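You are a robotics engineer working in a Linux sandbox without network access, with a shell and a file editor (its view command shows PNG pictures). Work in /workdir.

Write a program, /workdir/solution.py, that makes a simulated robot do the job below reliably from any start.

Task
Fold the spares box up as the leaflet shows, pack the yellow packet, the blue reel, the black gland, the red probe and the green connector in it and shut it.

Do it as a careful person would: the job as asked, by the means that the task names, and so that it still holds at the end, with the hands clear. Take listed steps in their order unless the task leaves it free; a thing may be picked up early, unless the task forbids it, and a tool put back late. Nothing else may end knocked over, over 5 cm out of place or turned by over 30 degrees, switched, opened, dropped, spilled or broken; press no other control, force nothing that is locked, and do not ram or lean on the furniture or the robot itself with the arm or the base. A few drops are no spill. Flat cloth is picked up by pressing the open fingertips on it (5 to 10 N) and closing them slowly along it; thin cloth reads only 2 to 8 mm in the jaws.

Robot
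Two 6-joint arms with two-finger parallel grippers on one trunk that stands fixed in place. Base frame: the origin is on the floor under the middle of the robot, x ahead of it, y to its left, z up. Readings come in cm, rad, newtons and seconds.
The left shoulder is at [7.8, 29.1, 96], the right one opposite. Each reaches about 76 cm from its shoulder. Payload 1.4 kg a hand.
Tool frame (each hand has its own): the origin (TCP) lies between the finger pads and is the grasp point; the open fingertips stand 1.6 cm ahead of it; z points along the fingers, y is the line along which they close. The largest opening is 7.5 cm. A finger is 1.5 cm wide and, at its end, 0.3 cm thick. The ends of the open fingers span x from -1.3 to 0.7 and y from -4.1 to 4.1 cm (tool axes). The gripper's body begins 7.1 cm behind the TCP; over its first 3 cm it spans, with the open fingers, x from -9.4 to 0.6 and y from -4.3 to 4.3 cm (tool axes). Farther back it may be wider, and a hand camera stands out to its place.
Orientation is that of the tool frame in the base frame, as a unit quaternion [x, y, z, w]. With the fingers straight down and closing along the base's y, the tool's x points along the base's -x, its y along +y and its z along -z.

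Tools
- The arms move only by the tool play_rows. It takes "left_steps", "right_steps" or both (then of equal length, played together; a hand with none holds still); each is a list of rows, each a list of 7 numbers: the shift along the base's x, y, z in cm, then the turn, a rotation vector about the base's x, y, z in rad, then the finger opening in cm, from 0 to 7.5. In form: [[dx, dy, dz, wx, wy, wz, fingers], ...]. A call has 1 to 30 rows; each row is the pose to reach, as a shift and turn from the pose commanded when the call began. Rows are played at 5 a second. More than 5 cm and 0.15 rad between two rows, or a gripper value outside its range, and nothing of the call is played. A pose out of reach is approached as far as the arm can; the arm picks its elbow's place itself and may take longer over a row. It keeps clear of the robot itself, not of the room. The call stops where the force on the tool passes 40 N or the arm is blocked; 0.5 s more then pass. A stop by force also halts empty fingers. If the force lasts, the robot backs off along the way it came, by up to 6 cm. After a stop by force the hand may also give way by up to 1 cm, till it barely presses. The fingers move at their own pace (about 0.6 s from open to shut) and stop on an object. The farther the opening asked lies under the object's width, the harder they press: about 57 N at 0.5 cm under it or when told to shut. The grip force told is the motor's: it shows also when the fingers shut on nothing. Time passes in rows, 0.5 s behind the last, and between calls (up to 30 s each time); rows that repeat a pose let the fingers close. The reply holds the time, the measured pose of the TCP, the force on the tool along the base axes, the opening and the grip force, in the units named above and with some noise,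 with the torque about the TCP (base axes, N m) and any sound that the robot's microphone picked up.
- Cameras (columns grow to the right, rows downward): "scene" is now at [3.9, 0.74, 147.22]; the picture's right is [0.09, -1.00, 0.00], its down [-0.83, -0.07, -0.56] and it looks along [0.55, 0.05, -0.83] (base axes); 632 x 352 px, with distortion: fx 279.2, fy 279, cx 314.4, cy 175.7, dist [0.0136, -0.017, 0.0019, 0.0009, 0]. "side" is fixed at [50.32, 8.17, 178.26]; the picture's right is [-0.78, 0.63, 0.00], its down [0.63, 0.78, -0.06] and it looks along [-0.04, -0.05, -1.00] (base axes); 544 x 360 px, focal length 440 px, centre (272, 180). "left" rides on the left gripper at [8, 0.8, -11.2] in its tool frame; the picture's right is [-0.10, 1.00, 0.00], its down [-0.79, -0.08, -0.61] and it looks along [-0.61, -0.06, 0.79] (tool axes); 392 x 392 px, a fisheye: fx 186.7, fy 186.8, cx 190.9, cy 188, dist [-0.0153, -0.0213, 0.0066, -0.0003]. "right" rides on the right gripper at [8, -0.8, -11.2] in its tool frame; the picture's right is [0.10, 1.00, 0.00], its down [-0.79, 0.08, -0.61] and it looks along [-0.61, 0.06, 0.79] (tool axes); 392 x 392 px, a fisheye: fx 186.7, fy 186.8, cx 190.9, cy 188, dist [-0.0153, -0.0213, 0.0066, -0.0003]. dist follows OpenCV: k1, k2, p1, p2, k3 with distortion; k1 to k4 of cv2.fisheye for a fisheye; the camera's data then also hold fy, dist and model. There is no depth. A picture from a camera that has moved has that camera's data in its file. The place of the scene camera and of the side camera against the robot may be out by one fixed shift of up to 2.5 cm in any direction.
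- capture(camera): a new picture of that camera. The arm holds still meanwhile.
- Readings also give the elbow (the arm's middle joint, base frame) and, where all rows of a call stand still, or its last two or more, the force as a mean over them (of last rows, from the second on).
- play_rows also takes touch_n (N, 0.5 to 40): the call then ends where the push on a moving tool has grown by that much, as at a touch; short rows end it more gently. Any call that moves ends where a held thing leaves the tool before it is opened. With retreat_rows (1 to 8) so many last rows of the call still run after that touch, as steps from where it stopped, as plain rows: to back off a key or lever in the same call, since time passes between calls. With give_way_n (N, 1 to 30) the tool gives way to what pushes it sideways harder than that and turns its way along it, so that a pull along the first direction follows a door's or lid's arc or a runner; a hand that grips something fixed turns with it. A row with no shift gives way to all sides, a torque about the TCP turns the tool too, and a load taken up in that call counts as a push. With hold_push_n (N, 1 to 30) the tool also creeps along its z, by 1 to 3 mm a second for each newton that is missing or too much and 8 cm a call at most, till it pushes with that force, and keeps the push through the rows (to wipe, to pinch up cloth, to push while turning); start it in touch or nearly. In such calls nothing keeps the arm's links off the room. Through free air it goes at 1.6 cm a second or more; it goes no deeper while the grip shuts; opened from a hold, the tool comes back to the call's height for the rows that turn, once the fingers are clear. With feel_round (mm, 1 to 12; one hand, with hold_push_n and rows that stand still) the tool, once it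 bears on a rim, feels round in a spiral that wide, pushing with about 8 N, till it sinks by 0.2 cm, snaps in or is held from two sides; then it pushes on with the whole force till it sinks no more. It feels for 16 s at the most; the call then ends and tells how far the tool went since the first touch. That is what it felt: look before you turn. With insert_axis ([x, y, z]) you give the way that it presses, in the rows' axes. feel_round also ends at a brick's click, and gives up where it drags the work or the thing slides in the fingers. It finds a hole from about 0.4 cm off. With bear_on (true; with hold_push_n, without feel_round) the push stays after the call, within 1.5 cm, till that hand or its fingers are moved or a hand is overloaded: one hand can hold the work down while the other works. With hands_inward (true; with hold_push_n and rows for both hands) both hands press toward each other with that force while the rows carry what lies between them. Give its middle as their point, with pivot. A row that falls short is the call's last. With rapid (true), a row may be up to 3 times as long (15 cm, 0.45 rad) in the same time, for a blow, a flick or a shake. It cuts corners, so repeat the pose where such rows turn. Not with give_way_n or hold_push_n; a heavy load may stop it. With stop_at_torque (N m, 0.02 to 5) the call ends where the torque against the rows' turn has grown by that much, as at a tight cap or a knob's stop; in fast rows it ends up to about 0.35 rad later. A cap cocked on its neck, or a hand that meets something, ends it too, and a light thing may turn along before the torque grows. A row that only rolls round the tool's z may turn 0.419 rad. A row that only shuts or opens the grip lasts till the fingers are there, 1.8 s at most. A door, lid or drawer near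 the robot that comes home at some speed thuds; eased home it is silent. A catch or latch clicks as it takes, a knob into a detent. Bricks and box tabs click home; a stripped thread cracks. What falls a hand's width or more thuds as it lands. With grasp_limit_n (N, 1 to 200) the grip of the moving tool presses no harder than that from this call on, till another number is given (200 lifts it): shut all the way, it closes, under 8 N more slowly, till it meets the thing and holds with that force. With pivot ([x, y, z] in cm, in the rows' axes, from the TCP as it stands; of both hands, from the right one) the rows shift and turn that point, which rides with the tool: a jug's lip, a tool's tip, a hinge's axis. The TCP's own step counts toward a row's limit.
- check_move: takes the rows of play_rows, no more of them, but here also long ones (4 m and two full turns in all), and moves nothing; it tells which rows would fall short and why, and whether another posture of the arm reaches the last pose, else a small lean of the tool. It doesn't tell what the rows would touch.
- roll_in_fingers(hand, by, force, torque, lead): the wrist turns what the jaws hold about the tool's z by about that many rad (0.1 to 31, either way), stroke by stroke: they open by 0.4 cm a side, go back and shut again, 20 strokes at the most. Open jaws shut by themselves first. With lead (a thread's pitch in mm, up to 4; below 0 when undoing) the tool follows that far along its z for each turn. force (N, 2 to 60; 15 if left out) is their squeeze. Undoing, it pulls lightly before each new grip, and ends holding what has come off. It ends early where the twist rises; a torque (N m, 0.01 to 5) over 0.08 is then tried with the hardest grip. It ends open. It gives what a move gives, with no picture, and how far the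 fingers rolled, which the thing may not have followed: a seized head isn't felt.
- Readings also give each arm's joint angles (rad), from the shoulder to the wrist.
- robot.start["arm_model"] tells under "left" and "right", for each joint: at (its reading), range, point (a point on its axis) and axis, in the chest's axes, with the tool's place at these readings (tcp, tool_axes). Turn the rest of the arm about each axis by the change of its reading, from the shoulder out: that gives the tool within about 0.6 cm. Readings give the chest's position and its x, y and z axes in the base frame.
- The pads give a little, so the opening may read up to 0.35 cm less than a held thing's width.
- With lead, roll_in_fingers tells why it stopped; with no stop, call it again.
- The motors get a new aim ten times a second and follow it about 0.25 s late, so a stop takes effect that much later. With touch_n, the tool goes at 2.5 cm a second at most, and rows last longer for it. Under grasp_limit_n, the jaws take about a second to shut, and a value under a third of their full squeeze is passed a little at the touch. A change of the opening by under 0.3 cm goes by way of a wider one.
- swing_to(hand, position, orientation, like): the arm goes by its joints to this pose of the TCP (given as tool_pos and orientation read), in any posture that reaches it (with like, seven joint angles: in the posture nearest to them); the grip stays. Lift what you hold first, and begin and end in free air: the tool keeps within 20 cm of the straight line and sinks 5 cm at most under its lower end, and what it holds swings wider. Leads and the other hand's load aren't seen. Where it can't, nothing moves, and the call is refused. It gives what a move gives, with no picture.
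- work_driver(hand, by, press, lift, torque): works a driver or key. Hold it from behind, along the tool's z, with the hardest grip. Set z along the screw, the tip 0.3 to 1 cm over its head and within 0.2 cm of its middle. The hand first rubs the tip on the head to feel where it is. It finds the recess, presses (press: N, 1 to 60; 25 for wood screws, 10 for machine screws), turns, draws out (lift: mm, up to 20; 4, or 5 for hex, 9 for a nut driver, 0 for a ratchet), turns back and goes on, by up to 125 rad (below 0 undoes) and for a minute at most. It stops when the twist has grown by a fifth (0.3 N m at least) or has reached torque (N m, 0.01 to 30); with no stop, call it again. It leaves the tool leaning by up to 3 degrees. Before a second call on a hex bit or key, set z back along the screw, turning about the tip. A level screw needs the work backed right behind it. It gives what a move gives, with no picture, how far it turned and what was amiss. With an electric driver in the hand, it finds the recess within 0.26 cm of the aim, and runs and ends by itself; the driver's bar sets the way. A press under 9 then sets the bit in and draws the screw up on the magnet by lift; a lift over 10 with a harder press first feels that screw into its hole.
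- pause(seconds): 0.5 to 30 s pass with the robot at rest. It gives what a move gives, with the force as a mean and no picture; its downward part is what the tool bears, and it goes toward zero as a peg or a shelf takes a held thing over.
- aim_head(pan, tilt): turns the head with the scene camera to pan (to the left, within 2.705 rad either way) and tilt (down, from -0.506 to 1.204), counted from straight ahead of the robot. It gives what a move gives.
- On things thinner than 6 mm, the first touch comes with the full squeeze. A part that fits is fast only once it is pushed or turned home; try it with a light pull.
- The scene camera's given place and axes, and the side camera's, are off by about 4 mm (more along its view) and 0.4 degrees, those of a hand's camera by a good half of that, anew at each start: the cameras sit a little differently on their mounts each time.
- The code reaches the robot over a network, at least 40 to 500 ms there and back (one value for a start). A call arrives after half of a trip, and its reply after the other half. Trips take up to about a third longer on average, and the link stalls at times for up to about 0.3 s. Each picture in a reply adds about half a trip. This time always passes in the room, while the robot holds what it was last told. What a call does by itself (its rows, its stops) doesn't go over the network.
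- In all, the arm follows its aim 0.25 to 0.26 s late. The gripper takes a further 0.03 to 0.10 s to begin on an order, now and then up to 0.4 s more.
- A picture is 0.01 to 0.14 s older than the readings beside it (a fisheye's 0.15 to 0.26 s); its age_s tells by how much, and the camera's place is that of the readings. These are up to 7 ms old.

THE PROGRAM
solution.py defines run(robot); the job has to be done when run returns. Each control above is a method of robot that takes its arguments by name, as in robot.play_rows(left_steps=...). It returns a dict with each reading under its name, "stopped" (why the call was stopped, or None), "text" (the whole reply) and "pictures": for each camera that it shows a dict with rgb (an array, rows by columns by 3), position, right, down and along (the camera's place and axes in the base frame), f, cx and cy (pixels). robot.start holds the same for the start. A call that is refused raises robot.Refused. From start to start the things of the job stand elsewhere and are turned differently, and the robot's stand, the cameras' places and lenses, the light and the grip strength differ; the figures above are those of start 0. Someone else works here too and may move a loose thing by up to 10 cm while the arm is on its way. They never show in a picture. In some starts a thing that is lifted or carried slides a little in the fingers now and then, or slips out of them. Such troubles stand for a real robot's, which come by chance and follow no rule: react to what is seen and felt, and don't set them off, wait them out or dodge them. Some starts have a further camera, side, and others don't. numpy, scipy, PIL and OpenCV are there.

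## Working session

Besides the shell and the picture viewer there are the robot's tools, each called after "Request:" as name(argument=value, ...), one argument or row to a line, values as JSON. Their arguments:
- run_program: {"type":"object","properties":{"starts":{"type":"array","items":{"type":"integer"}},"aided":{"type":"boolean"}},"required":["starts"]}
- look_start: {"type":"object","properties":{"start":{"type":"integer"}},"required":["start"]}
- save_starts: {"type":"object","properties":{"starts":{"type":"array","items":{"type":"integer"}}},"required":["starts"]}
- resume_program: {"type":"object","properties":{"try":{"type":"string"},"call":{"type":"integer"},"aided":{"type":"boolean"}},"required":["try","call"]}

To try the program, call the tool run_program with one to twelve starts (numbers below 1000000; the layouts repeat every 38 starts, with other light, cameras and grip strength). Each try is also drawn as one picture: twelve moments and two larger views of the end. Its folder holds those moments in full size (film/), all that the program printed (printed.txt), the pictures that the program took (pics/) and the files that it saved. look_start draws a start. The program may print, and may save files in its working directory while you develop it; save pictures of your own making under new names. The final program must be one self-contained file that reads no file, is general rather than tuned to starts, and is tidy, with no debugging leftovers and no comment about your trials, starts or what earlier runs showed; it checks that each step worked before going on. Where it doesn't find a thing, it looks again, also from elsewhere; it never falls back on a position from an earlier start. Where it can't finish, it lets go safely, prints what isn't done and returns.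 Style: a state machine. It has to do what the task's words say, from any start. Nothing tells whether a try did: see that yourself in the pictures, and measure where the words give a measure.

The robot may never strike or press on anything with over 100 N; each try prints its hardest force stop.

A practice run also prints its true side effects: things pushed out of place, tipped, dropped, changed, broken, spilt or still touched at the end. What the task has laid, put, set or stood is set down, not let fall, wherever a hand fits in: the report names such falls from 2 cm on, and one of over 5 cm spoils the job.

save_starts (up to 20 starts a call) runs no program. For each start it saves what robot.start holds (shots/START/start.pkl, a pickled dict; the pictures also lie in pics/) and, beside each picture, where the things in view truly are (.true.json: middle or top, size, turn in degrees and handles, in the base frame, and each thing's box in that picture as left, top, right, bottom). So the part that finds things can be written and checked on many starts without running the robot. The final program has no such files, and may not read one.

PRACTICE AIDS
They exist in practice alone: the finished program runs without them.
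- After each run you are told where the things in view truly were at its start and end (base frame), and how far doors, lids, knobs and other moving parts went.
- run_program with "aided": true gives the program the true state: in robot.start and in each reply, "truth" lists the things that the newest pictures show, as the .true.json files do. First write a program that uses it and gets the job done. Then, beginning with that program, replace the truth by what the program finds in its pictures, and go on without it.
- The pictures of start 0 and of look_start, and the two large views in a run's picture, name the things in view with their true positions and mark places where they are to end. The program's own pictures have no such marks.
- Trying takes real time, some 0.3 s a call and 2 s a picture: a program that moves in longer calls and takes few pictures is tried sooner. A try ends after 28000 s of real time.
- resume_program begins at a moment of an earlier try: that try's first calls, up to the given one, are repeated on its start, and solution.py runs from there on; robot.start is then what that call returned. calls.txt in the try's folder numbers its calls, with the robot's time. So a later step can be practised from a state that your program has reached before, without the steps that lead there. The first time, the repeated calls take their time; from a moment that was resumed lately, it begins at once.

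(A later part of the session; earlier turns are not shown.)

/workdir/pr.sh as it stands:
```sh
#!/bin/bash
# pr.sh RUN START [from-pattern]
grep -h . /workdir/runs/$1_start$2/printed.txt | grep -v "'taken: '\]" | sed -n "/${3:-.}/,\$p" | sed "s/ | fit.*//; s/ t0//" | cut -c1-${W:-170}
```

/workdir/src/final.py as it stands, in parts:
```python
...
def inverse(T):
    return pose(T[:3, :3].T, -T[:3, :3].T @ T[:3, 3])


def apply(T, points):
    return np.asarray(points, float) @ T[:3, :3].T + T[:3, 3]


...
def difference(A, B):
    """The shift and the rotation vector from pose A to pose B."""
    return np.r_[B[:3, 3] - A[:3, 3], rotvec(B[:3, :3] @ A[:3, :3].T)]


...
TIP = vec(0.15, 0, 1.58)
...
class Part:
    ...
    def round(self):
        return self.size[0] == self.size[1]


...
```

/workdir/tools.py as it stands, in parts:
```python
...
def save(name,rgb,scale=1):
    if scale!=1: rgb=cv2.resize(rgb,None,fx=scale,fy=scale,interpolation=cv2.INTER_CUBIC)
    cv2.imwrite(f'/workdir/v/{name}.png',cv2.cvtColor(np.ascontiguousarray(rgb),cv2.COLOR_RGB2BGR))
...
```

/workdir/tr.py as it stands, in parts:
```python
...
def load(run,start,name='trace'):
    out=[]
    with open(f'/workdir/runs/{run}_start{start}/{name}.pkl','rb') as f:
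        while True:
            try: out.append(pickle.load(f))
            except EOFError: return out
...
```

```bash
cd /workdir; W=230 ./pr.sh 059 5 | head -30; W=230 ./pr.sh 059 12 | head -20; W=260 ./pr.sh 059 0 | head -70
```

```text
   STOP 91 row 30 (right hand): the arm was blocked (hand on something outside); [-0.1, -0.4, 0.3] [-0.6, -0.7, 0.5]
recover
   ! 93 row 3 (row 3: joint 4 at its end ; short by 1.3 cm and 0.0 rad)']
   STOP 184 row 30 (right hand): the arm was blocked (hand on something outside); [-0.6, -1.2, 0.0] [0.6, -0.1, 0.1]
recover
   ! 186 row 3 (row 3: joint 4 at its end ; short by 1.6 cm and 0.0 rad)']
   STOP 278 row 30 (right hand): the arm was blocked (hand on something outside); [-0.4, -0.3, 0.5] [0.3, -0.8, 0.2]
recover
   ! 280 row 3 (row 3: joint 4 at its end ; short by 1.7 cm and 0.0 rad)']
   STOP 371 row 30 (right hand): the arm was blocked (hand on something outside); [0.2, 1.1, 0.8] [1.9, 1.6, 0.4]
recover
   ! 373 row 3 (row 3: joint 4 at its end ; short by 1.6 cm and 0.0 rad)']
Stopped because the calibration failed. Not done: finding the box and the parts, making room for the box, folding up the sides, folding in the ears, rolling over the front wall, folding in the wings and the flap, raising the lid, 
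Not packed: yellow packet, blue reel, black gland, red probe, green connector.
   ! 375 row 4 (row 4: joint 4 at its end ; short by 1.4 cm and 0.0 rad)']
FINAL SURVEY the calibration failed  @51.3,14.0,197
END sim 811 real 637 cpu 80 
cal True [3, 12, 12] rms 0.35 [array([0.9]), array([2.7])]
table front 35.5 left 49.0 leaflet 76.5 G [0.5 0.9] t=216
  parts yel0.78 blu0.80 bla0.75 red0.75 gre0.80 41,29 76,38 52,30 41,-31 71,-31
set_aside yellow packet 
pick left yellow packet (180, 10)
put left 
  parts 41,34 76,38 52,30 41,-31 71,-31
set_aside blue reel 
Stopped because the blue reel is out of reach. Not done: making room for the box, folding up the sides, folding in the ears, rolling over the front wall, folding in the wings and the flap, raising the lid, packing the parts, shutt
Not packed: yellow packet, blue reel, black gland, red probe, green connector.
   ! 124 row 3 (row 3: joint 4 at its end ; short by 1.7 cm and 0.0 rad)']
   ! 125 row 2 (row 2: joint 4 at its end ; short by 0.6 cm and 0.0 rad)']
FINAL CLEAR the blue reel is out of reach  @50.8,4.6,175
END sim 271 real 269 cpu 34 
cal True [3, 12, 12] rms 0.32 [array([1.1]), array([0.8])]
table front 29.0 left 43.5 leaflet 70.5 G [-0.5  0.9] t=205
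  parts yel0.81 blu0.86 bla0.77 red0.71 gre0.74 36,31 47,31 63,20 74,-29 65,-28
set_aside red probe 
pick right red probe (0, 50)
  locate 0.74 moved 1.0 box(-31.7 27.1 -164)  ERR red -0.9 0.0 3
put right 
  parts 36,31 47,31 63,20 54,-35 65,-28
set_aside green connector 
pick right green connector (0, 38)
put right 
  parts 36,31 47,31 63,20 54,-35 51,-44
  look 281s  @45.2,1.9,172 
drag 
  look 307s  @39.3,5.4,185 
pinch_up left wall top 0
   <left (1, 0, 0) 3.7>
   STOP 166 row 9 (left hand): the held thing left the tool; the commanded pose i [2.6, -1.3, -1.7] [-0.4, 0.7, -0.1]
  look 343s WT=9/10 @39.4,5.4,185 
pinch_up left wall top 9.4
   <left (1, 0, 0) 3.6>
  look 370s WT=14/12 @39.5,5.0,185 
pinch_up left left side 0
   <left (1, 10, 4) 0.4>
  look 400s LS=3/3? @39.6,5.0,184 
pinch_up left left side 2.8
   <left (1, 10, 4) 0.3>
  look 426s LS=22/22? @39.6,4.9,185 
pinch_up left right side 0
   <left (-1, -20, 0) 2.3>
  look 453s RS=27/24? @39.6,4.9,185 
push_over left left side 153 18 16
   <left (-10, 18, 150) 2.6>
  look 506s LS=24/23? LFE=-1/0 LBE=0/0? @39.6,4.9,185 
push_over left left side 153 18 19
   <left (-10, 18, 150) 2.7>
   STOP 264 row 30 (left hand): the arm was blocked (hand on something outside);  [2.4, -0.7, -0.1] [0.1, 0.2, 0.4]
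recover
  look 554s LS=76/76 LFE=-0/-1 LBE=3/0 @35.0,4.0,196 
drag 
  look 581s  @38.2,4.8,192 
drag 
  look 604s  @38.4,4.8,188 
push_over left left side 153 18 22
   <left (10, 18, -60) 2.0>
  look 648s LS=90/91? LFE=-23/-22 LBE=-20/-22? @38.4,4.8,188 
push_over right right side 153 18 16
   <right (-10, 18, -90) 2.0>
  look 691s RS=88/87? RFE=-12/-10 RBE=-8/-10 @38.4,4.8,188 
drag 
  look 718s  @40.1,-0.0,180 
fold_ear right left back ear
   <right (30, -3, 90, 0) 2.4>
fold_ear right right back ear
   <right (30, 12, 0, 0) 2.3>
  look 773s WT=15/12 LS=92/91? LBE=94/94? RS=88/87 RBE=88/92? @40.4,0.1,181 
fold_ear left left front ear
   <left (30, -3, 90, 8) 2.0>
fold_ear left right front ear
   <left (30, 12, 0, 8) 1.8>
  look 838s WT=15/12 LS=88/87? LFE=92/94 RS=86/86 RFE=90/92 @40.4,0.2,182 
roll_front
lock_front
  look 896s FW=47/52 WT=45/31 IW=54/70 @40.4,0.0,182 
roll_front
lock_front
  look 956s FW=49/52 WT=45/31 IW=52/70 @40.5,0.1,181 
roll_front
lock_front
  look 1017s FW=47/52 WT=48/31 IW=52/70 @40.5,0.0,181 
```

```bash
cd /workdir; for s in 2 20 34 1 7 8 14 15 21; do echo "=== $s"; W=150 ./pr.sh 059 $s | grep -v "^   <" | grep -v "^  parts\|^put\|^pick\|^drag\|^set_aside" | awk '/fold_ear/{f=1} f' | cut -c1-140 | awk '/pinch_up right/{exit} {print}' | head -32; done
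```

```text
=== 2
fold_ear right left back ear
fold_ear right right back ear
  look 771s WT=14/12 LS=90/89? LBE=96/96? RS=88/89 RBE=96/93? @40.3,0.4,182 
fold_ear left left front ear
fold_ear left right front ear
  look 839s WT=14/12 LS=90/90? LFE=96/97 RS=88/88 RFE=96/95 @40.4,0.4,181 
roll_front
lock_front
   STOP 352 row 8 (left hand): the held thing left the tool; the commanded pose i [2.4, -0.9, 0.2] [0.5, -0.4, -0.7]
   ! 354 row 21 (row 21: meets the robot's body; short by 0.3 cm and 0.017 rad)"]
  look 915s FW=52/52 WT=39/26 IW=56/71 @40.6,0.5,181 
roll_front
   STOP 380 row 9 (left hand): the held thing left the tool; the commanded pose i [-0.2, -0.1, 3.8] [1.9, 1.2, 0.5]
lock_front
   ! 385 row 23 (row 23: meets the robot's body; short by 0.5 cm and 0.017 rad)"]
  look 993s FW=50/52 WT=38/26 IW=60/71 @40.6,0.8,180 
roll_front
lock_front
  look 1066s FW=50/52 WT=38/26 IW=60/71 @40.7,0.7,180 
roll_front
lock_front
  look 1137s FW=48/52 WT=39/26 IW=60/71 @40.7,0.7,180 
roll_front
lock_front
  look 1206s FW=48/52 WT=38/26 IW=62/71 @40.7,0.7,180 
Stopped because locking the front wall failed. Not done: rolling over the front wall, folding in the wings and the flap, raising the lid, pa
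Not packed: yellow packet, blue reel, black gland, red probe, green connector.
FINAL FRONT locking the front wall failed FW=52 WT=26 IW=71 LS=90? LFE=89 LBE=96? RS=89 RFE=89 RBE=93? @40.9,0.3,180
END sim 1220 real 895 cpu 81 
=== 20
fold_ear right left back ear
fold_ear right right back ear
  look 751s WT=11/11 LS=88/89? LBE=94/97? RS=90/89 RBE=94/97? @40.3,0.5,182 
fold_ear left left front ear
fold_ear left right front ear
  look 819s WT=12/11 LS=86/85? LFE=96/96 RS=92/91 RFE=96/96 @40.3,0.5,182 
roll_front
lock_front
   ! 344 row 17 (row 17: meets the robot's body; short by 0.5 cm and 0.017 rad)"]
   STOP 345 row 7 (left hand): the held thing left the tool; the commanded pose i [-0.7, 0.7, -1.1] [1.0, -0.4, -0.9]
  look 891s FW=52/52 WT=45/26 IW=50/70 @40.5,1.0,181 
roll_front
lock_front
   ! 375 row 18 (row 18: meets the robot's body; short by 0.5 cm and 0.017 rad)"]
  look 960s FW=52/52 WT=43/26 IW=52/71 @40.5,0.9,181 
roll_front
lock_front
   ! 403 row 19 (row 19: meets the robot's body; short by 0.6 cm and 0.017 rad)"]
  look 1034s FW=52/52 WT=42/26 IW=52/70 @40.6,0.9,181 
roll_front
lock_front
   ! 432 row 18 (row 18: meets the robot's body; short by 0.6 cm and 0.017 rad)"]
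  look 1107s FW=50/52 WT=45/26 IW=52/71 @40.6,0.7,181 
roll_front
lock_front
   ! 461 row 19 (row 19: meets the robot's body; short by 0.6 cm and 0.017 rad)"]
  look 1179s FW=50/52 WT=44/26 IW=52/71 @40.7,0.7,181 
Stopped because locking the front wall failed. Not done: rolling over the front wall, folding in the wings and the flap, raising the lid, pa
Not packed: yellow packet, blue reel, black gland, red probe, green connector.
FINAL FRONT locking the front wall failed FW=52 WT=26 IW=71 LS=89 LFE=89 LBE=96 RS=91 RFE=89 RBE=96 @40.0,0.7,181
END sim 1192 real 889 cpu 82 
=== 34
fold_ear right left back ear
fold_ear right right back ear
   STOP 517 row 29 (right hand): the held thing left the tool; the commanded pose [0.3, -1.1, 0.1] [0.5, 0.1, 0.3]
  look 1233s WT=14/14 LS=86/88? LBE=92/93? RS=88/87 RBE=94/98 @39.6,0.4,183 
fold_ear left left front ear
fold_ear left right front ear
  look 1287s WT=15/14 LS=90/88? LFE=92/90 RS=88/87 RFE=94/93 @39.7,0.5,182 
roll_front
lock_front
   STOP 558 row 14 (left hand): the held thing left the tool; the commanded pose  [-1.0, 0.6, 1.1] [0.9, 0.4, -0.4]
   ! 560 row 17 (row 17: meets the robot's body; short by 0.8 cm and 0.017 rad)"]
  look 1353s FW=50/52 WT=48/28 IW=50/68 @39.8,0.7,182 
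roll_front
lock_front
   ! 590 row 20 (row 20: meets the robot's body; short by 0.6 cm and 0.017 rad)"]
  look 1427s FW=52/52 WT=45/28 IW=52/69 @39.9,0.7,182 
roll_front
lock_front
   ! 621 row 20 (row 20: meets the robot's body; short by 0.3 cm and 0.017 rad)"]
  look 1489s FW=50/52 WT=45/28 IW=54/69 @39.8,0.6,182 
roll_front
lock_front
   ! 648 row 20 (row 20: meets the robot's body; short by 0.5 cm and 0.017 rad)"]
  look 1550s FW=50/52 WT=42/28 IW=56/69 @39.8,0.6,182 
roll_front
lock_front
   ! 676 row 20 (row 20: meets the robot's body; short by 0.6 cm and 0.017 rad)"]
  look 1610s FW=50/52 WT=43/28 IW=56/69 @39.8,0.6,182 
Stopped because locking the front wall failed. Not done: rolling over the front wall, folding in the wings and the flap, raising the lid, pa
Not packed: yellow packet, blue reel, black gland, red probe, green connector.
FINAL FRONT locking the front wall failed FW=52 WT=28 IW=69 LS=88 LFE=89 LBE=93 RS=87 RFE=89 RBE=97 @40.1,0.3,182
END sim 1621 real 1461 cpu 324 
=== 1
fold_ear right left back ear
fold_ear right right back ear
  look 986s WT=16/14 LS=88/89? LBE=92/94? RS=84/87 RBE=94/95? @40.2,0.5,181 
fold_ear left left front ear
fold_ear left right front ear
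  look 1041s WT=16/14 LS=88/89? LFE=94/94 RS=84/87 RFE=92/92 @40.2,0.5,181 
roll_front
   STOP 537 row 30 (left hand): the held thing left the tool; the commanded pose  [0.5, -1.3, 0.3] [0.1, 0.9, 0.2]
lock_front
   ! 542 row 18 (row 18: meets the robot's body; short by 0.7 cm and 0.017 rad)"]
  look 1115s FW=52/52 WT=47/44 IW=60/64 @40.1,0.9,181 
roll_front
   STOP 571 row 8 (left hand): the held thing left the tool; the commanded pose i [0.2, -0.6, 1.4] [0.2, -0.7, -0.7]
   STOP 572 row 2 (left hand): the held thing left the tool; the commanded pose i [1.4, -1.0, -0.9] [1.1, 0.7, -1.2]
lock_front
   ! 577 row 17 (row 17: meets the robot's body; short by 0.6 cm and 0.017 rad)"]
  look 1179s FW=52/52 WT=48/44 IW=56/64 @41.4,-0.3,180 
roll_front
lock_front
  look 1237s FW=52/52 WT=47/44 IW=56/65 @41.4,-0.3,180 
roll_front
lock_front
  look 1297s FW=52/52 WT=47/44 IW=56/66 @41.4,-0.2,180 
roll_front
lock_front
  look 1357s FW=52/52 WT=47/44 IW=56/66 @41.4,-0.2,179 
Stopped because locking the front wall failed. Not done: rolling over the front wall, folding in the wings and the flap, raising the lid, pa
Not packed: yellow packet, blue reel, black gland, red probe, green connector.
   ! 670 row 4 (row 4: joint 4 at its end ; short by 0.4 cm and 0.0 rad)']
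FINAL FRONT locking the front wall failed FW=52 WT=44 IW=66 LS=89? LFE=89 LBE=93? RS=89 RFE=89 RBE=94? @40.9,-1.1,179
END sim 1370 real 1041 cpu 97 
=== 7
fold_ear right left back ear
fold_ear right right back ear
   STOP 420 row 3 (left hand): the force on the tool passed its limit at 40 N (th [-0.8, -0.2, 0.2] [0.3, -0.3, 0.5]
recover
  look 979s WT=11/4 LS=90/91? LBE=92/96? RS=82/82 RBE=-27/-29 @39.2,0.8,184 
fold_ear right right back ear
  look 1020s WT=11/4 LS=90/91? RS=88/89 RBE=90/95? @39.7,1.1,186 
  look 1049s  @39.9,-0.1,181 
fold_ear left left front ear
fold_ear left right front ear
  look 1113s WT=12/4 LS=92/92? LFE=94/96 RS=92/92? RFE=94/97 @39.9,-0.1,181 
roll_front
lock_front
   ! 492 row 19 (row 19: meets the robot's body; short by 0.4 cm and 0.017 rad)"]
  look 1177s FW=47/52 WT=49/33 IW=61/76 @39.9,-0.2,181 
roll_front
lock_front
   ! 519 row 20 (row 20: meets the robot's body; short by 0.7 cm and 0.017 rad)"]
  look 1259s FW=47/52 WT=49/33 IW=61/76 @40.0,-0.3,181 
roll_front
lock_front
   ! 550 row 20 (row 20: meets the robot's body; short by 0.7 cm and 0.017 rad)"]
  look 1328s FW=47/52 WT=48/33 IW=61/76 @40.0,-0.3,181 
roll_front
lock_front
   ! 577 row 20 (row 20: meets the robot's body; short by 0.7 cm and 0.017 rad)"]
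  look 1410s FW=47/52 WT=48/33 IW=61/76 @40.0,-0.3,181 
roll_front
lock_front
   ! 606 row 20 (row 20: meets the robot's body; short by 0.6 cm and 0.017 rad)"]
  look 1477s FW=47/52 WT=48/33 IW=61/76 @40.0,-0.4,181 
Stopped because locking the front wall failed. Not done: rolling over the front wall, folding in the wings and the flap, raising the lid, pa
=== 8
fold_ear right left back ear
fold_ear right right back ear
  look 656s WT=12/11 LS=84/83? LBE=92/93? RS=88/88? RBE=86/91? @39.9,0.4,182 
fold_ear left left front ear
fold_ear left right front ear
  look 710s WT=12/11 LS=84/83? LFE=94/90 RS=88/89 RFE=92/92 @40.0,0.5,182 
roll_front
   STOP 348 row 1 (left hand): the held thing left the tool; the commanded pose i [-0.8, 0.6, 1.8] [1.7, 1.2, -0.1]
lock_front
   ! 353 row 18 (row 18: meets the robot's body; short by 0.6 cm and 0.017 rad)"]
  look 787s FW=52/52 WT=51/45 IW=59/67 @40.1,0.4,182 
roll_front
lock_front
   ! 386 row 18 (row 18: meets the robot's body; short by 0.3 cm and 0.017 rad)"]
  look 861s FW=88/90 WT=88/72 IW=97/106 @40.0,0.4,182 
press_wall_top
   ! 405 ['heard: click, click']
  look 890s FW=88/89 WT=86/86 IW=97/93 @40.0,0.4,182 
=== 14
fold_ear right left back ear
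fold_ear right right back ear
  look 701s WT=13/13 LS=90/89? LBE=94/95? RS=88/88 RBE=90/92? @40.3,0.9,181 
fold_ear left left front ear
fold_ear left right front ear
  look 761s WT=14/13 LS=90/89? LFE=96/96 RS=86/85 RFE=92/92 @40.3,1.0,181 
roll_front
   STOP 339 row 1 (left hand): the held thing left the tool; the commanded pose i [1.8, -1.5, -0.7] [0.2, -0.2, 0.0]
lock_front
   ! 344 row 22 (row 22: meets the robot's body; short by 0.6 cm and 0.017 rad)"]
  look 829s FW=88/90 WT=90/78 IW=96/101 @40.4,0.9,180 
press_wall_top
   ! 361 ['heard: click, click']
  look 855s FW=88/89 WT=90/86 IW=96/93 @40.3,1.1,180 
=== 15
fold_ear left left back ear
fold_ear left right back ear
  look 800s WT=15/14 LS=84/88 LBE=90/92? RS=90/90? RBE=94/95? @40.1,-1.8,359 
fold_ear right left front ear
fold_ear right right front ear
  look 858s WT=15/14 LS=84/84? LFE=92/92 RS=90/90? RFE=94/93 @40.1,-1.8,359 
roll_front
   STOP 397 row 30 (right hand): the held thing left the tool; the commanded pose [-1.3, 0.7, 0.7] [-0.5, 0.2, -0.4]
lock_front
   ! 403 row 20 (row 20: meets the robot's body; short by 0.4 cm and 0.017 rad)"]
   ! 404 ['heard: click, click']
  look 925s FW=88/90 WT=90/79 IW=98/100 @40.2,-1.3,359 
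pinch_up left left wing 0
  look 968s WT=90/79 LW=5/5 @40.1,-1.3,359 
pinch_up left left wing 5.3
  look 1011s WT=90/79 LW=27/28 @40.2,-1.3,358 
pinch_up left right wing 0
  look 1038s WT=90/79 RW=15/16 @40.2,-1.3,359 
pinch_up left right wing 15.0
  look 1063s WT=90/79 RW=31/29 @40.0,-1.5,360 
pinch_up left flap 0
   STOP 492 row 9 (left hand): the held thing left the tool; the commanded pose i [-0.2, 0.3, -0.3] [-0.3, 0.8, 0.4]
  look 1099s WT=90/79 FL=21/22 @40.1,-1.4,360 
push_over left left wing 165 16 9.5
  look 1158s WT=90/79 LW=102/102 @40.0,-1.4,360 
push_over left right wing 165 16 9.5
  look 1214s WT=90/79 RW=88/86 @40.0,-1.5,360 
push_over left flap 104 20
  look 1261s WT=90/79 FL=62/63 @40.0,-1.6,360 
raise_lid
  look 1308s WT=90/79 BW=8/6? LID=8/13 FL=68/63 @40.0,-1.5,360 
raise_lid
=== 21
fold_ear right left back ear
fold_ear right right back ear
  look 863s WT=12/12 LS=88/87? LBE=94/95? RS=88/87 RBE=90/94? @40.2,0.7,183 
fold_ear left left front ear
fold_ear left right front ear
  look 914s WT=12/12 LS=88/87? LFE=92/92 RS=90/89 RFE=94/94 @40.2,0.8,183 
roll_front
   STOP 462 row 30 (left hand): the held thing left the tool; the commanded pose  [0.5, 1.1, 4.9] [0.8, 0.5, -0.4]
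lock_front
   ! 468 row 21 (row 21: meets the robot's body; short by 0.5 cm and 0.017 rad)"]
  look 977s FW=88/90 WT=88/78 IW=96/101 @40.3,0.5,183 
press_wall_top
   ! 486 ['heard: click, click']
  look 1000s FW=88/90 WT=90/83 IW=96/96 @40.3,0.5,183 
```

```bash
cd /workdir; cat > q1.py <<'E'
from tr import *
for s in map(int,sys.argv[2:]):
    T=load(sys.argv[1],s); k=[i for i,r in enumerate(T) if 'roll_front' in r['who'] or 'lock_front' in r['who']]
    print('==',s); last=None; c=0
    for i in k:
        if last is not None and i>last+1: c+=1
        if c>=1: break
        last=i; r=T[i]; B=inverse(r['box']); n='left' if s not in (15,36) else 'right'; a=r['arms'][n]
        if a['goal'] is None or a['goal'][0] is None: continue
        G,gap,push,at=a['goal']; d=difference(a['read'],a['cmd'])
        if apply(B@G,at)[2]>5 or apply(B@G,at)[1]<-10 or gap>6: continue
        print(r['n'],'goal',apply(B@G,at),'mid',apply(B@a['pose'],TIP),'rot',np.degrees(B[:3,:3]@difference(G,a['pose'])[3:]).round(0),'gap %.1f'%gap,a['gap'],a['ff'],'F',(B[:3,:3]@a['force']).round(0),(r['stop'] or '')[35:50])
E
python3 q1.py 059 0 2 20 1 14 21
```

```text
== 0
400 goal [ 4.   -4.72  1.62] mid [ 3.76 -5.59  3.48] rot [2. 0. 1.] gap 2.6 2.83 30.3 F [ 2. -2. 14.] 
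401 goal [ 4.   -6.05  1.15] mid [ 3.6  -6.86  2.58] rot [1. 0. 1.] gap 0.0 1.06 40.7 F [ 0. -2.  8.] 
402 goal [ 4.   -6.05  1.15] mid [ 3.6  -6.74  2.49] rot [-1.  1.  0.] gap 0.0 0.81 41.9 F [ 2. -0.  8.] 
403 goal [ 4.   -6.05  1.15] mid [ 3.6  -6.74  2.49] rot [-1.  1.  0.] gap 0.0 0.81 41.8 F [ 3. -0.  8.] 
404 goal [ 4.   -6.25  0.9 ] mid [ 3.83 -6.87  2.02] rot [-1.  1. -0.] gap 0.0 0.81 41.7 F [ 4.  0. 30.] 
405 goal [ 4.   -6.25  1.1 ] mid [ 3.54 -6.73  2.48] rot [-0.  1. -0.] gap 0.0 0.81 41.4 F [ 2. -2. 12.] 
== 2
348 goal [ 4.   -4.72  1.62] mid [ 3.7  -5.4   3.93] rot [ 3. -0.  1.] gap 2.6 3.3 34.2 F [ 3. -4. 18.] 
349 goal [ 4.   -6.05  1.15] mid [ 3.68 -5.54  3.81] rot [ 5. -0.  1.] gap 0.0 3.2 37.8 F [ 5. -5. 15.] 
350 goal [ 4.   -6.05  1.15] mid [ 3.6  -6.03  3.91] rot [1. 1. 0.] gap 0.0 2.37 35.7 F [ 6. -5. 20.] 
351 goal [ 4.   -6.05  1.15] mid [ 3.56 -6.13  3.81] rot [1. 1. 0.] gap 0.0 2.21 13.8 F [ 5. -2. 16.] 
== 20
340 goal [ 4.   -4.72  1.62] mid [ 3.76 -5.4   4.1 ] rot [ 4. -1.  1.] gap 2.6 3.46 45.7 F [ 4. -9. 21.] 
341 goal [ 4.   -6.05  1.15] mid [ 3.76 -5.41  3.95] rot [ 5. -0.  1.] gap 0.0 3.42 43.4 F [ 6. -5. 17.] 
342 goal [ 4.   -6.05  1.15] mid [ 3.58 -5.84  4.02] rot [1. 2. 0.] gap 0.0 2.73 34.4 F [ 7. -4. 22.] 
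343 goal [ 4.   -6.05  1.15] mid [ 3.57 -5.93  4.01] rot [1. 2. 0.] gap 0.0 2.66 15.0 F [ 6. -1. 19.] 
344 goal [ 4.   -6.25  0.9 ] mid [ 3.6  -5.8   3.48] rot [ 2.  2. -0.] gap 0.0 2.64 13.0 F [ 5. -2. 31.] 
== 1
538 goal [ 4.   -4.72  1.62] mid [ 3.82 -6.33  2.3 ] rot [6. 0. 1.] gap 2.6 2.57 1.3 F [ 0.  1. -1.] 
539 goal [ 4.   -6.05  1.15] mid [ 4.   -7.04  2.46] rot [ 1. -0.  1.] gap 0.0 1.01 44.6 F [ 5. -6.  6.] 
540 goal [ 4.   -6.05  1.15] mid [ 3.94 -7.06  2.14] rot [-1.  0.  0.] gap 0.0 0.86 41.7 F [ 2. -2.  7.] 
541 goal [ 4.   -6.05  1.15] mid [ 3.94 -7.06  2.14] rot [-1.  0.  0.] gap 0.0 0.86 41.0 F [ 1. -1.  7.] 
542 goal [ 4.   -6.25  0.9 ] mid [ 3.75 -6.8   2.24] rot [ 0.  1. -0.] gap 0.0 0.85 41.1 F [-0. -1. 22.] 
543 goal [ 4.   -6.25  1.1 ] mid [ 3.76 -7.02  2.19] rot [-0.  1. -0.] gap 0.0 0.85 41.1 F [ 3. -4.  7.] 
544 goal [ 4.   -6.05  1.15] mid [ 3.8  -7.04  2.17] rot [-1.  1.  0.] gap 0.0 0.85 41.3 F [ 4. -4.  4.] 
545 goal [ 4.   -6.25  0.9 ] mid [ 3.69 -6.88  2.2 ] rot [-0.  1. -0.] gap 0.0 0.85 41.3 F [ 2. -2. 23.] 
546 goal [ 4.   -6.25  1.1 ] mid [ 3.75 -7.    2.2 ] rot [-0.  1.  0.] gap 0.0 0.85 40.8 F [ 4. -3.  6.] 
== 14
340 goal [ 4.   -4.72  1.62] mid [ 3.81 -6.05  1.53] rot [2. 1. 1.] gap 2.6 2.59 1.6 F [-0. -0. -0.] 
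341 goal [ 4.   -6.05  1.15] mid [ 3.98 -6.8   1.72] rot [ 2. -0.  1.] gap 0.0 0.97 38.7 F [ 3. -4.  5.] 
342 goal [ 4.   -6.05  1.15] mid [ 3.9  -6.85  1.48] rot [-0.  0.  0.] gap 0.0 0.84 44.3 F [-1.  0.  1.] 
343 goal [ 4.   -6.05  1.15] mid [ 3.89 -6.88  1.49] rot [-0.  0.  0.] gap 0.0 0.9 17.8 F [-0.  0.  1.] 
344 goal [ 4.   -6.25  0.9 ] mid [ 3.99 -6.84  1.17] rot [-0.  0. -0.] gap 0.0 0.92 16.4 F [-0.  0. 22.] 
345 goal [ 4.   -6.25  1.1 ] mid [ 3.81 -6.86  1.26] rot [ 0.  0. -0.] gap 0.0 0.91 15.7 F [ 1. -0.  3.] 
== 21
463 goal [ 4.   -4.72  1.62] mid [ 3.54 -5.52  4.27] rot [16.  0.  1.] gap 2.6 4.01 5.5 F [-0. -1.  2.] 
464 goal [ 4.   -4.72  1.62] mid [ 3.61 -5.49  3.62] rot [1. 1. 0.] gap 2.6 2.67 12.6 F [ 5. -3. 18.] 
465 goal [ 4.   -6.05  1.15] mid [ 3.8  -6.5   1.82] rot [2. 1. 1.] gap 0.0 1.04 36.9 F [ 3. -5.  6.] 
466 goal [ 4.   -6.05  1.15] mid [ 3.67 -6.5   1.82] rot [-1.  1.  0.] gap 0.0 0.83 51.1 F [ 0. -0.  6.] 
467 goal [ 4.   -6.05  1.15] mid [ 3.67 -6.49  1.81] rot [-0.  1.  0.] gap 0.0 0.9 17.5 F [ 1. -1.  6.] 
468 goal [ 4.   -6.25  0.9 ] mid [ 3.88 -6.23  0.72] rot [ 0.  0. -0.] gap 0.0 0.93 14.1 F [-1.  2. 19.] 
469 goal [ 4.   -6.25  1.1 ] mid [ 3.61 -6.5   0.84] rot [0. 1. 0.] gap 0.0 0.94 13.3 F [ 0. -0.  0.] 
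```

```bash
cd /workdir; sed -i 's/if c>=1: break/if c>=int(os.environ.get("C",1)): break/; s/^from tr import \*/from tr import *\nimport os/; s/if apply(B@G,at)\[2\]>5 or apply(B@G,at)\[1\]<-10 or gap>6: continue/if apply(B@G,at)[2]>7 or apply(B@G,at)[1]<-9 or (gap or 0)>6: continue/' q1.py; C=3 python3 q1.py 059 2 7 34 | cut -c1-150
```

```text
== 2
348 goal [ 4.   -4.72  1.62] mid [ 3.7  -5.4   3.93] rot [ 3. -0.  1.] gap 2.6 3.3 34.2 F [ 3. -4. 18.] 
349 goal [ 4.   -6.05  1.15] mid [ 3.68 -5.54  3.81] rot [ 5. -0.  1.] gap 0.0 3.2 37.8 F [ 5. -5. 15.] 
350 goal [ 4.   -6.05  1.15] mid [ 3.6  -6.03  3.91] rot [1. 1. 0.] gap 0.0 2.37 35.7 F [ 6. -5. 20.] 
351 goal [ 4.   -6.05  1.15] mid [ 3.56 -6.13  3.81] rot [1. 1. 0.] gap 0.0 2.21 13.8 F [ 5. -2. 16.] 
353 goal [ 4.   -6.25  0.9 ] mid [ 4.11 -6.43  1.44] rot [ 1.  0. -0.] gap 0.0 0.86 12.4 F [-2.  1.  0.] 
354 goal [ 4.   -6.25  0.9 ] mid [ 4.61 -6.81  0.65] rot [ 0. -1. -1.] gap 0.0 0.92 13.6 F [-1.  3. 18.] 
355 goal [ 4.   -6.25  1.1 ] mid [ 4.56 -6.88  0.73] rot [ 0. -1. -0.] gap 0.0 0.9 12.9 F [0. 1. 1.] 
375 goal [ 4.  -4.2  6.8] mid [ 4.14 -5.57  5.75] rot [ 1.  0. -1.] gap 4.4 4.4 0.4 F [ 2. -3.  2.] 
376 goal [ 4.  -4.2  6.8] mid [ 4.05 -5.6   5.6 ] rot [ 1.  0. -1.] gap 4.4 4.4 0.5 F [ 1. -3.  0.] 
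377 goal [ 4.  -4.2  6.8] mid [ 3.96 -5.62  5.47] rot [ 1.  0. -1.] gap 4.4 4.4 0.7 F [ 1. -2.  1.] 
378 goal [ 4.  -4.2  6.8] mid [ 3.94 -5.74  5.4 ] rot [ 0.  0. -0.] gap 4.4 4.4 1.2 F [-1. -1.  0.] 
379 goal [ 4.  -4.2  6.8] mid [ 3.9  -5.8   5.38] rot [ 0.  0. -0.] gap 4.4 4.4 1.2 F [-1. -1.  1.] 
381 goal [ 4.   -4.72  1.62] mid [ 3.98 -6.37  1.47] rot [ 4. -0.  1.] gap 2.6 2.58 0.6 F [-0.  1. -1.] 
382 goal [ 4.   -6.05  1.15] mid [ 4.16 -7.05  1.83] rot [ 1. -0.  1.] gap 0.0 0.95 40.5 F [ 4. -4.  5.] 
383 goal [ 4.   -6.05  1.15] mid [ 4.11 -7.11  1.34] rot [-1. -0.  0.] gap 0.0 0.87 39.4 F [-1.  1.  1.] 
384 goal [ 4.   -6.05  1.15] mid [ 4.03 -7.17  1.32] rot [-1. -0.  0.] gap 0.0 0.87 16.4 F [-0.  1.  1.] 
385 goal [ 4.   -6.25  0.9 ] mid [ 4.17 -7.18  0.69] rot [-1. -0. -0.] gap 0.0 0.92 15.4 F [-1.  2. 21.] 
386 goal [ 4.   -6.25  1.1 ] mid [ 4.04 -7.15  0.83] rot [-1. -0.  0.] gap 0.0 0.91 14.4 F [ 0. -0. -0.] 
== 7
488 goal [ 4.   -4.72  1.62] mid [ 3.96 -5.75  3.48] rot [ 1. -0.  0.] gap 2.6 2.75 20.5 F [ 4. -4. 15.] 
489 goal [ 4.   -6.05  1.15] mid [ 3.95 -6.56  3.39] rot [ 1. -0.  1.] gap 0.0 1.57 39.8 F [ 5. -4. 14.] 
490 goal [ 4.   -6.05  1.15] mid [ 3.84 -6.78  3.34] rot [-1.  0.  1.] gap 0.0 0.99 41.6 F [ 4. -4. 14.] 
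491 goal [ 4.   -6.05  1.15] mid [ 3.84 -6.81  3.24] rot [-0.  0.  0.] gap 0.0 0.97 15.7 F [ 4. -3. 14.] 
492 goal [ 4.   -6.25  0.9 ] mid [ 3.8  -6.6   0.66] rot [ 0.  1. -0.] gap 0.0 0.91 11.4 F [-3.  2. 12.] 
493 goal [ 4.   -6.25  1.1 ] mid [ 3.83 -6.75  0.59] rot [0. 0. 0.] gap 0.0 0.91 11.0 F [-0.  1. -2.] 
512 goal [ 4.  -4.2  6.8] mid [ 4.18 -5.87  5.66] rot [ 1.  0. -0.] gap 4.4 4.41 1.8 F [-1. -3.  2.] 
513 goal [ 4.  -4.2  6.8] mid [ 4.16 -5.88  5.55] rot [ 0.  0. -1.] gap 4.4 4.41 1.3 F [ 0. -4.  1.] 
514 goal [ 4.  -4.2  6.8] mid [ 4.01 -5.88  5.27] rot [ 0. -0. -0.] gap 4.4 4.41 1.2 F [ 0. -4.  0.] 
515 goal [ 4.   -4.72  1.62] mid [ 4.25 -6.32  1.09] rot [-1. -0.  0.] gap 2.6 2.59 0.4 F [0. 1. 1.] 
516 goal [ 4.   -6.05  1.15] mid [ 4.36 -6.89  1.48] rot [ 2. -1.  1.] gap 0.0 0.93 44.7 F [ 2. -4.  3.] 
517 goal [ 4.   -6.05  1.15] mid [ 4.27 -6.98  0.97] rot [-1. -1.  0.] gap 0.0 0.82 42.5 F [-1.  1. -0.] 
518 goal [ 4.   -6.05  1.15] mid [ 4.27 -6.98  0.96] rot [-1. -1.  0.] gap 0.0 0.82 42.2 F [-0.  0. -1.] 
519 goal [ 4.   -6.25  0.9 ] mid [ 4.22 -6.77  1.05] rot [ 0. -0. -0.] gap 0.0 0.82 42.2 F [ 1.  0. 20.] 
520 goal [ 4.   -6.25  1.1 ] mid [ 4.15 -6.99  0.98] rot [-0. -0.  0.] gap 0.0 0.82 42.6 F [ 3. -1.  1.] 
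521 goal [ 4.   -6.05  1.15] mid [ 4.2  -6.96  0.99] rot [-0. -0. -0.] gap 0.0 0.82 42.3 F [ 1. -1. -3.] 
522 goal [ 4.   -6.25  0.9 ] mid [ 4.23 -6.81  1.04] rot [ 0. -0. -0.] gap 0.0 0.82 42.7 F [ 0.  2. 20.] 
523 goal [ 4.   -6.25  1.1 ] mid [ 4.15 -6.97  0.99] rot [-0. -0.  0.] gap 0.0 0.82 43.0 F [ 2. -0. -0.] 
541 goal [ 4.  -4.2  6.8] mid [ 3.99 -5.89  5.5 ] rot [ 1.  1. -0.] gap 4.4 4.4 1.6 F [ 1. -6.  1.] 
542 goal [ 4.  -4.2  6.8] mid [ 3.96 -5.87  5.48] rot [ 0.  0. -0.] gap 4.4 4.4 1.1 F [-1. -5.  2.] 
543 goal [ 4.  -4.2  6.8] mid [ 3.96 -5.89  5.46] rot [ 0.  0. -0.] gap 4.4 4.4 1.2 F [ 0. -5.  2.] 
544 goal [ 4.  -4.2  6.8] mid [ 3.96 -5.89  5.45] rot [ 0.  0. -0.] gap 4.4 4.44 0.7 F [ 1. -6.  2.] 
545 goal [ 4.  -4.2  6.8] mid [ 3.92 -5.88  5.34] rot [0. 0. 0.] gap 4.4 4.44 0.7 F [ 0. -3.  2.] 
546 goal [ 4.   -4.72  1.62] mid [ 4.55 -6.44  1.04] rot [-0. -1. -0.] gap 2.6 2.63 0.3 F [ 1. -0.  0.] 
547 goal [ 4.   -6.05  1.15] mid [ 4.63 -6.95  1.39] rot [ 2. -2.  2.] gap 0.0 0.95 43.1 F [ 3. -5.  4.] 
548 goal [ 4.   -6.05  1.15] mid [ 4.5  -7.04  0.94] rot [-0. -1.  0.] gap 0.0 0.83 42.9 F [ 2. -0.  1.] 
549 goal [ 4.   -6.05  1.15] mid [ 4.5  -7.04  0.94] rot [-0. -1.  0.] gap 0.0 0.83 42.6 F [ 2. -0.  1.] 
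550 goal [ 4.   -6.25  0.9 ] mid [ 4.49 -6.83  1.01] rot [ 0. -1. -0.] gap 0.0 0.83 42.8 F [ 1.  1. 21.] 
551 goal [ 4.   -6.25  1.1 ] mid [ 4.46 -6.99  0.95] rot [-0. -1.  0.] gap 0.0 0.83 42.8 F [ 1. -1.  2.] 
== 34
554 goal [ 4.   -4.72  1.62] mid [ 3.7  -5.54  3.9 ] rot [2. 1. 0.] gap 2.6 2.99 35.7 F [ 5. -5. 16.] 
555 goal [ 4.   -6.05  1.15] mid [ 3.74 -5.7   3.79] rot [4. 0. 0.] gap 0.0 2.87 39.2 F [ 5. -4. 14.] 
556 goal [ 4.   -6.05  1.15] mid [ 3.58 -6.04  3.87] rot [1. 1. 0.] gap 0.0 2.26 33.2 F [ 8. -4. 21.] 
557 goal [ 4.   -6.05  1.15] mid [ 3.58 -6.09  3.85] rot [1. 1. 0.] gap 0.0 2.23 14.8 F [ 5. -4. 16.] 
559 goal [ 4.   -6.25  0.9 ] mid [ 4.58 -6.67  0.79] rot [ 0. -1. -0.] gap 0.0 0.89 16.6 F [-1.  2.  0.] 
560 goal [ 4.   -6.25  0.9 ] mid [ 4.9  -6.94  0.54] rot [-0. -2. -0.] gap 0.0 0.89 16.4 F [ 0. -0. 17.] 
561 goal [ 4.   -6.25  1.1 ] mid [ 4.88 -7.    0.46] rot [-0. -2. -0.] gap 0.0 0.89 15.9 F [ 2. -1. -4.] 
581 goal [ 4.  -4.2  6.8] mid [ 3.98 -5.67  5.73] rot [ 1.  1. -1.] gap 4.4 4.43 1.0 F [ 1. -3.  1.] 
582 goal [ 4.  -4.2  6.8] mid [ 3.94 -5.67  5.6 ] rot [ 1.  0. -1.] gap 4.4 4.4 0.3 F [-0. -3.  1.] 
583 goal [ 4.  -4.2  6.8] mid [ 3.91 -5.67  5.5 ] rot [ 0.  0. -0.] gap 4.4 4.4 0.6 F [ 0. -3.  0.] 
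584 goal [ 4.  -4.2  6.8] mid [ 3.9  -5.69  5.5 ] rot [ 0.  0. -0.] gap 4.4 4.4 0.9 F [-1. -3. -1.] 
585 goal [ 4.  -4.2  6.8] mid [ 3.91 -5.82  5.48] rot [ 0.  0. -0.] gap 4.4 4.4 0.1 F [ 1. -3.  1.] 
586 goal [ 4.   -4.72  1.62] mid [ 4.37 -6.72  1.27] rot [-1. -0.  0.] gap 2.6 2.63 0.7 F [ 1. -0.  1.] 
587 goal [ 4.   -6.05  1.15] mid [ 4.41 -6.64  1.58] rot [ 2. -1.  1.] gap 0.0 0.95 37.0 F [ 3. -4.  3.] 
588 goal [ 4.   -6.05  1.15] mid [ 4.29 -6.75  1.12] rot [-0. -0.  0.] gap 0.0 0.86 41.5 F [2. 0. 0.] 
589 goal [ 4.   -6.05  1.15] mid [ 4.31 -6.74  1.12] rot [-0. -0.  0.] gap 0.0 0.86 41.6 F [-0.  0.  2.] 
590 goal [ 4.   -6.25  0.9 ] mid [ 4.25 -6.72  1.19] rot [-0. -0. -0.] gap 0.0 0.87 40.9 F [ 1.  0. 22.] 
591 goal [ 4.   -6.25  1.1 ] mid [ 4.2  -6.73  1.14] rot [ 0. -0. -0.] gap 0.0 0.87 41.6 F [2. 0. 0.] 
592 goal [ 4.   -6.05  1.15] mid [ 4.21 -6.77  1.11] rot [-0. -0.  0.] gap 0.0 0.87 40.9 F [ 2. -1. -2.] 
593 goal [ 4.   -6.25  0.9 ] mid [ 4.35 -6.85  1.14] rot [-0. -0. -0.] gap 0.0 0.87 41.5 F [ 0.  1. 22.] 
594 goal [ 4.   -6.25  1.1 ] mid [ 4.18 -6.74  1.16] rot [-0. -0. -0.] gap 0.0 0.87 42.2 F [ 2. -1.  2.] 
```

```bash
cd /workdir; cat > q2.py <<'E'
from tr import *
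from tools import *
L=[l for l in load('059',2,'log') if l['kind']=='look']
ims=[]
for i,l in enumerate(L):
    if 'front wall' in l['hoped']:
        for v in l['views'][1:]:
            ims.append(cv2.resize(cv2.imdecode(v['png'],1)[:260,40:350],None,fx=2.2,fy=2.2,interpolation=cv2.INTER_CUBIC))
        break
save('a',np.hstack(ims),1)
E
python3 q2.py
```

```text
(no output)
```

View /workdir/v/a.png

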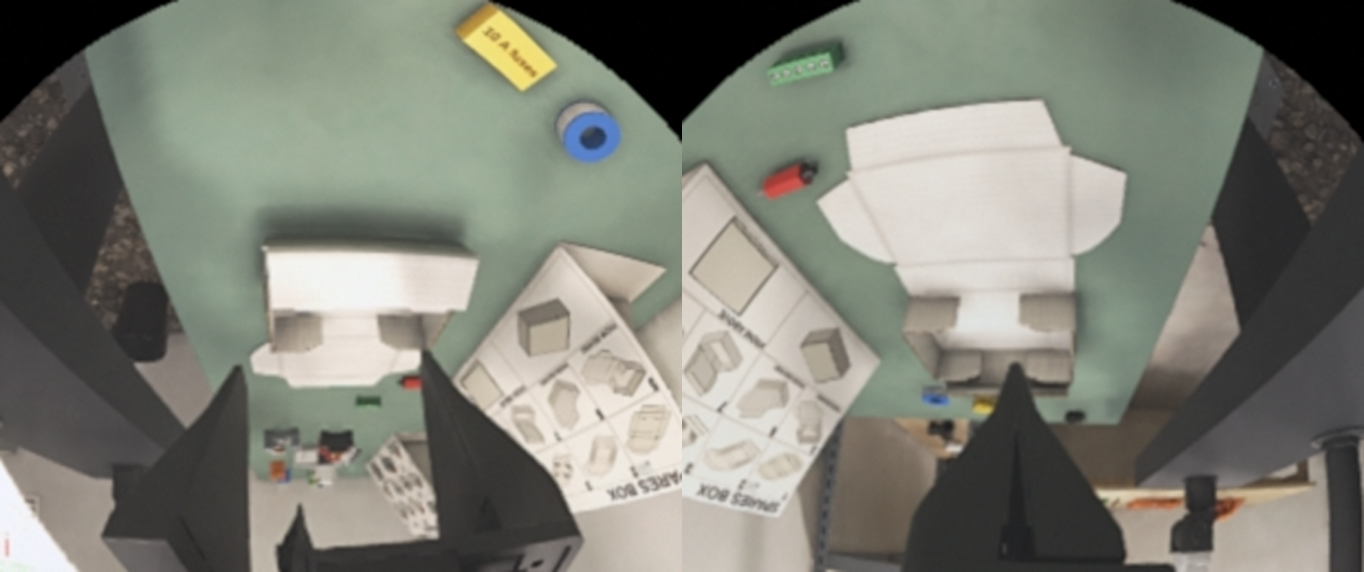

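```bash
cd /workdir; W=150 ./pr.sh 059 8 'press_wall' | cut -c1-130 | head -48; python3 - <<'E'
from tr import *
T=load('059',5)
for r in T:
    if 84<=r['n']<=91:
        a=r['arms']['right']; print(r['n'],r['who'][:4],a['goal'] and a['goal'][0][:3,3],'is',a['pose'][:3,3],'q',a['q'],r['stop'])
E
sed -n 86,93p runs/059_start5/calls.txt | cut -c1-200
```

```text
press_wall_top
   ! 405 ['heard: click, click']
  look 890s FW=88/89 WT=86/86 IW=97/93 @40.0,0.4,182 
pinch_up right left wing 0
   <right (1, 0, 0) 4.2>
   STOP 422 row 9 (right hand): the arm was blocked (hand on something outside);  [-0.6, -0.7, -0.4] [0.3, -0.6, -1.3]
recover
  look 937s LW=2/3 @40.1,0.4,182 
pinch_up right left wing 2.5
   <right (1, 0, 0) 4.2>
   STOP 444 row 9 (right hand): the arm was blocked; the commanded pose is now th [0.4, 0.4, 0.3] [-0.3, -0.1, -0.4]
recover
  look 982s LW=22/24 @40.2,0.4,182 
pinch_up right right wing 0
   <right (-1, 20, -1.5) 0.6>
  look 1021s RW=11/13 @40.2,0.4,182 
pinch_up right right wing 11.1
   <right (-1, 20, -1.5) 0.5>
  look 1062s RW=30/31 @40.0,0.3,182 
pinch_up right flap 0
   <right (-1, 0, 0) 4.2>
  look 1091s FL=10/12 @40.1,0.2,182 
pinch_up right flap 9.7
   <right (-1, 0, 0) 4.2>
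  look 1121s FL=26/30 @40.0,0.4,182 
push_over right left wing 165 16 9.5
   <right (-10, 18, 150) 1.7>
  look 1167s LW=70/70 @40.1,0.3,182 
push_over right left wing 165 16 9.5
   <right (-10, 18, 180) 3.2>
  look 1214s LW=68/68 @40.0,0.4,182 
push_over right left wing 165 16 9.5
   <right (-10, 18, 180) 3.2>
  look 1264s LW=68/68 @40.1,0.4,182 
push_over right left wing 165 16 9.5
   <right (-10, 18, 180) 3.2>
  look 1314s LW=70/69 @40.1,0.4,182 
push_over right left wing 165 16 9.5
   <right (-10, 18, 180) 3.2>
  look 1360s LW=70/69 @40.0,0.4,182 
Stopped because folding the left wing failed. Not done: folding in the wings and the flap, raising the lid, packing the parts, shu
Not packed: yellow packet, blue reel, black gland, red probe, green connector.
FINAL WINGS folding the left wing failed FW=89 WT=85 IW=94 FL=30 LS=89? LFE=90 LBE=92? LW=69 RS=89 RFE=90 RBE=90? RW=30 @39.5,-0.1
END sim 1370 real 1016 cpu 95 
84 ['go', 'press', 'calibrate', 'calibrate'] None is [ 25.83 -43.69 103.58] q [-0.63, -0.084, 0.0, 1.662, 1.335, 1.51, -0.253] None
85 ['go', 'rise', 'calibrate', 'calibrate'] None is [ 25.82 -43.7  103.59] q [-0.63, -0.084, 0.0, 1.662, 1.335, 1.51, -0.253] None
86 ['travel', 'overview', 'calibrate', 'calibrate'] [ 25.88 -43.96 103.58] is [ 25.83 -43.83 103.62] q [-0.63, -0.084, 0.0, 1.662, 1.33, 1.517, -0.253] None
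88 ['travel', 'travel', 'press', 'calibrate'] [50.24 10.31 81.59] is [50.2  10.46 81.91] q [0.733, 0.927, 0.0, 1.23, 0.208, 1.555, 0.021] None
89 ['go', 'settle', 'press', 'calibrate'] [50.24 10.31 74.39] is [50.29 10.36 74.83] q [0.731, 1.059, 0.0, 1.281, 0.021, 1.553, 0.021] None
90 ['go', 'settle', 'press', 'calibrate'] [50.24 10.31 74.39] is [50.23 10.29 74.39] q [0.731, 1.068, 0.0, 1.283, 0.016, 1.555, 0.021] None
91 ['go', 'press', 'calibrate', 'calibrate'] [50.24 10.31 73.59] is [51.29 11.53 75.21] q [0.735, 1.075, 0.0, 1.299, -0.061, 1.552, 0.021] stopped in row 30 (right hand): the arm was blocked (hand on something outside); the commanded pose is now the measured one
86 177.6 s play_rows
87 177.7 s capture
88 183.4 s play_rows
89 184.9 s play_rows
90 186.0 s play_rows
91 193.2 s play_rows
92 194.7 s play_rows
93 195.9 s play_rows
```

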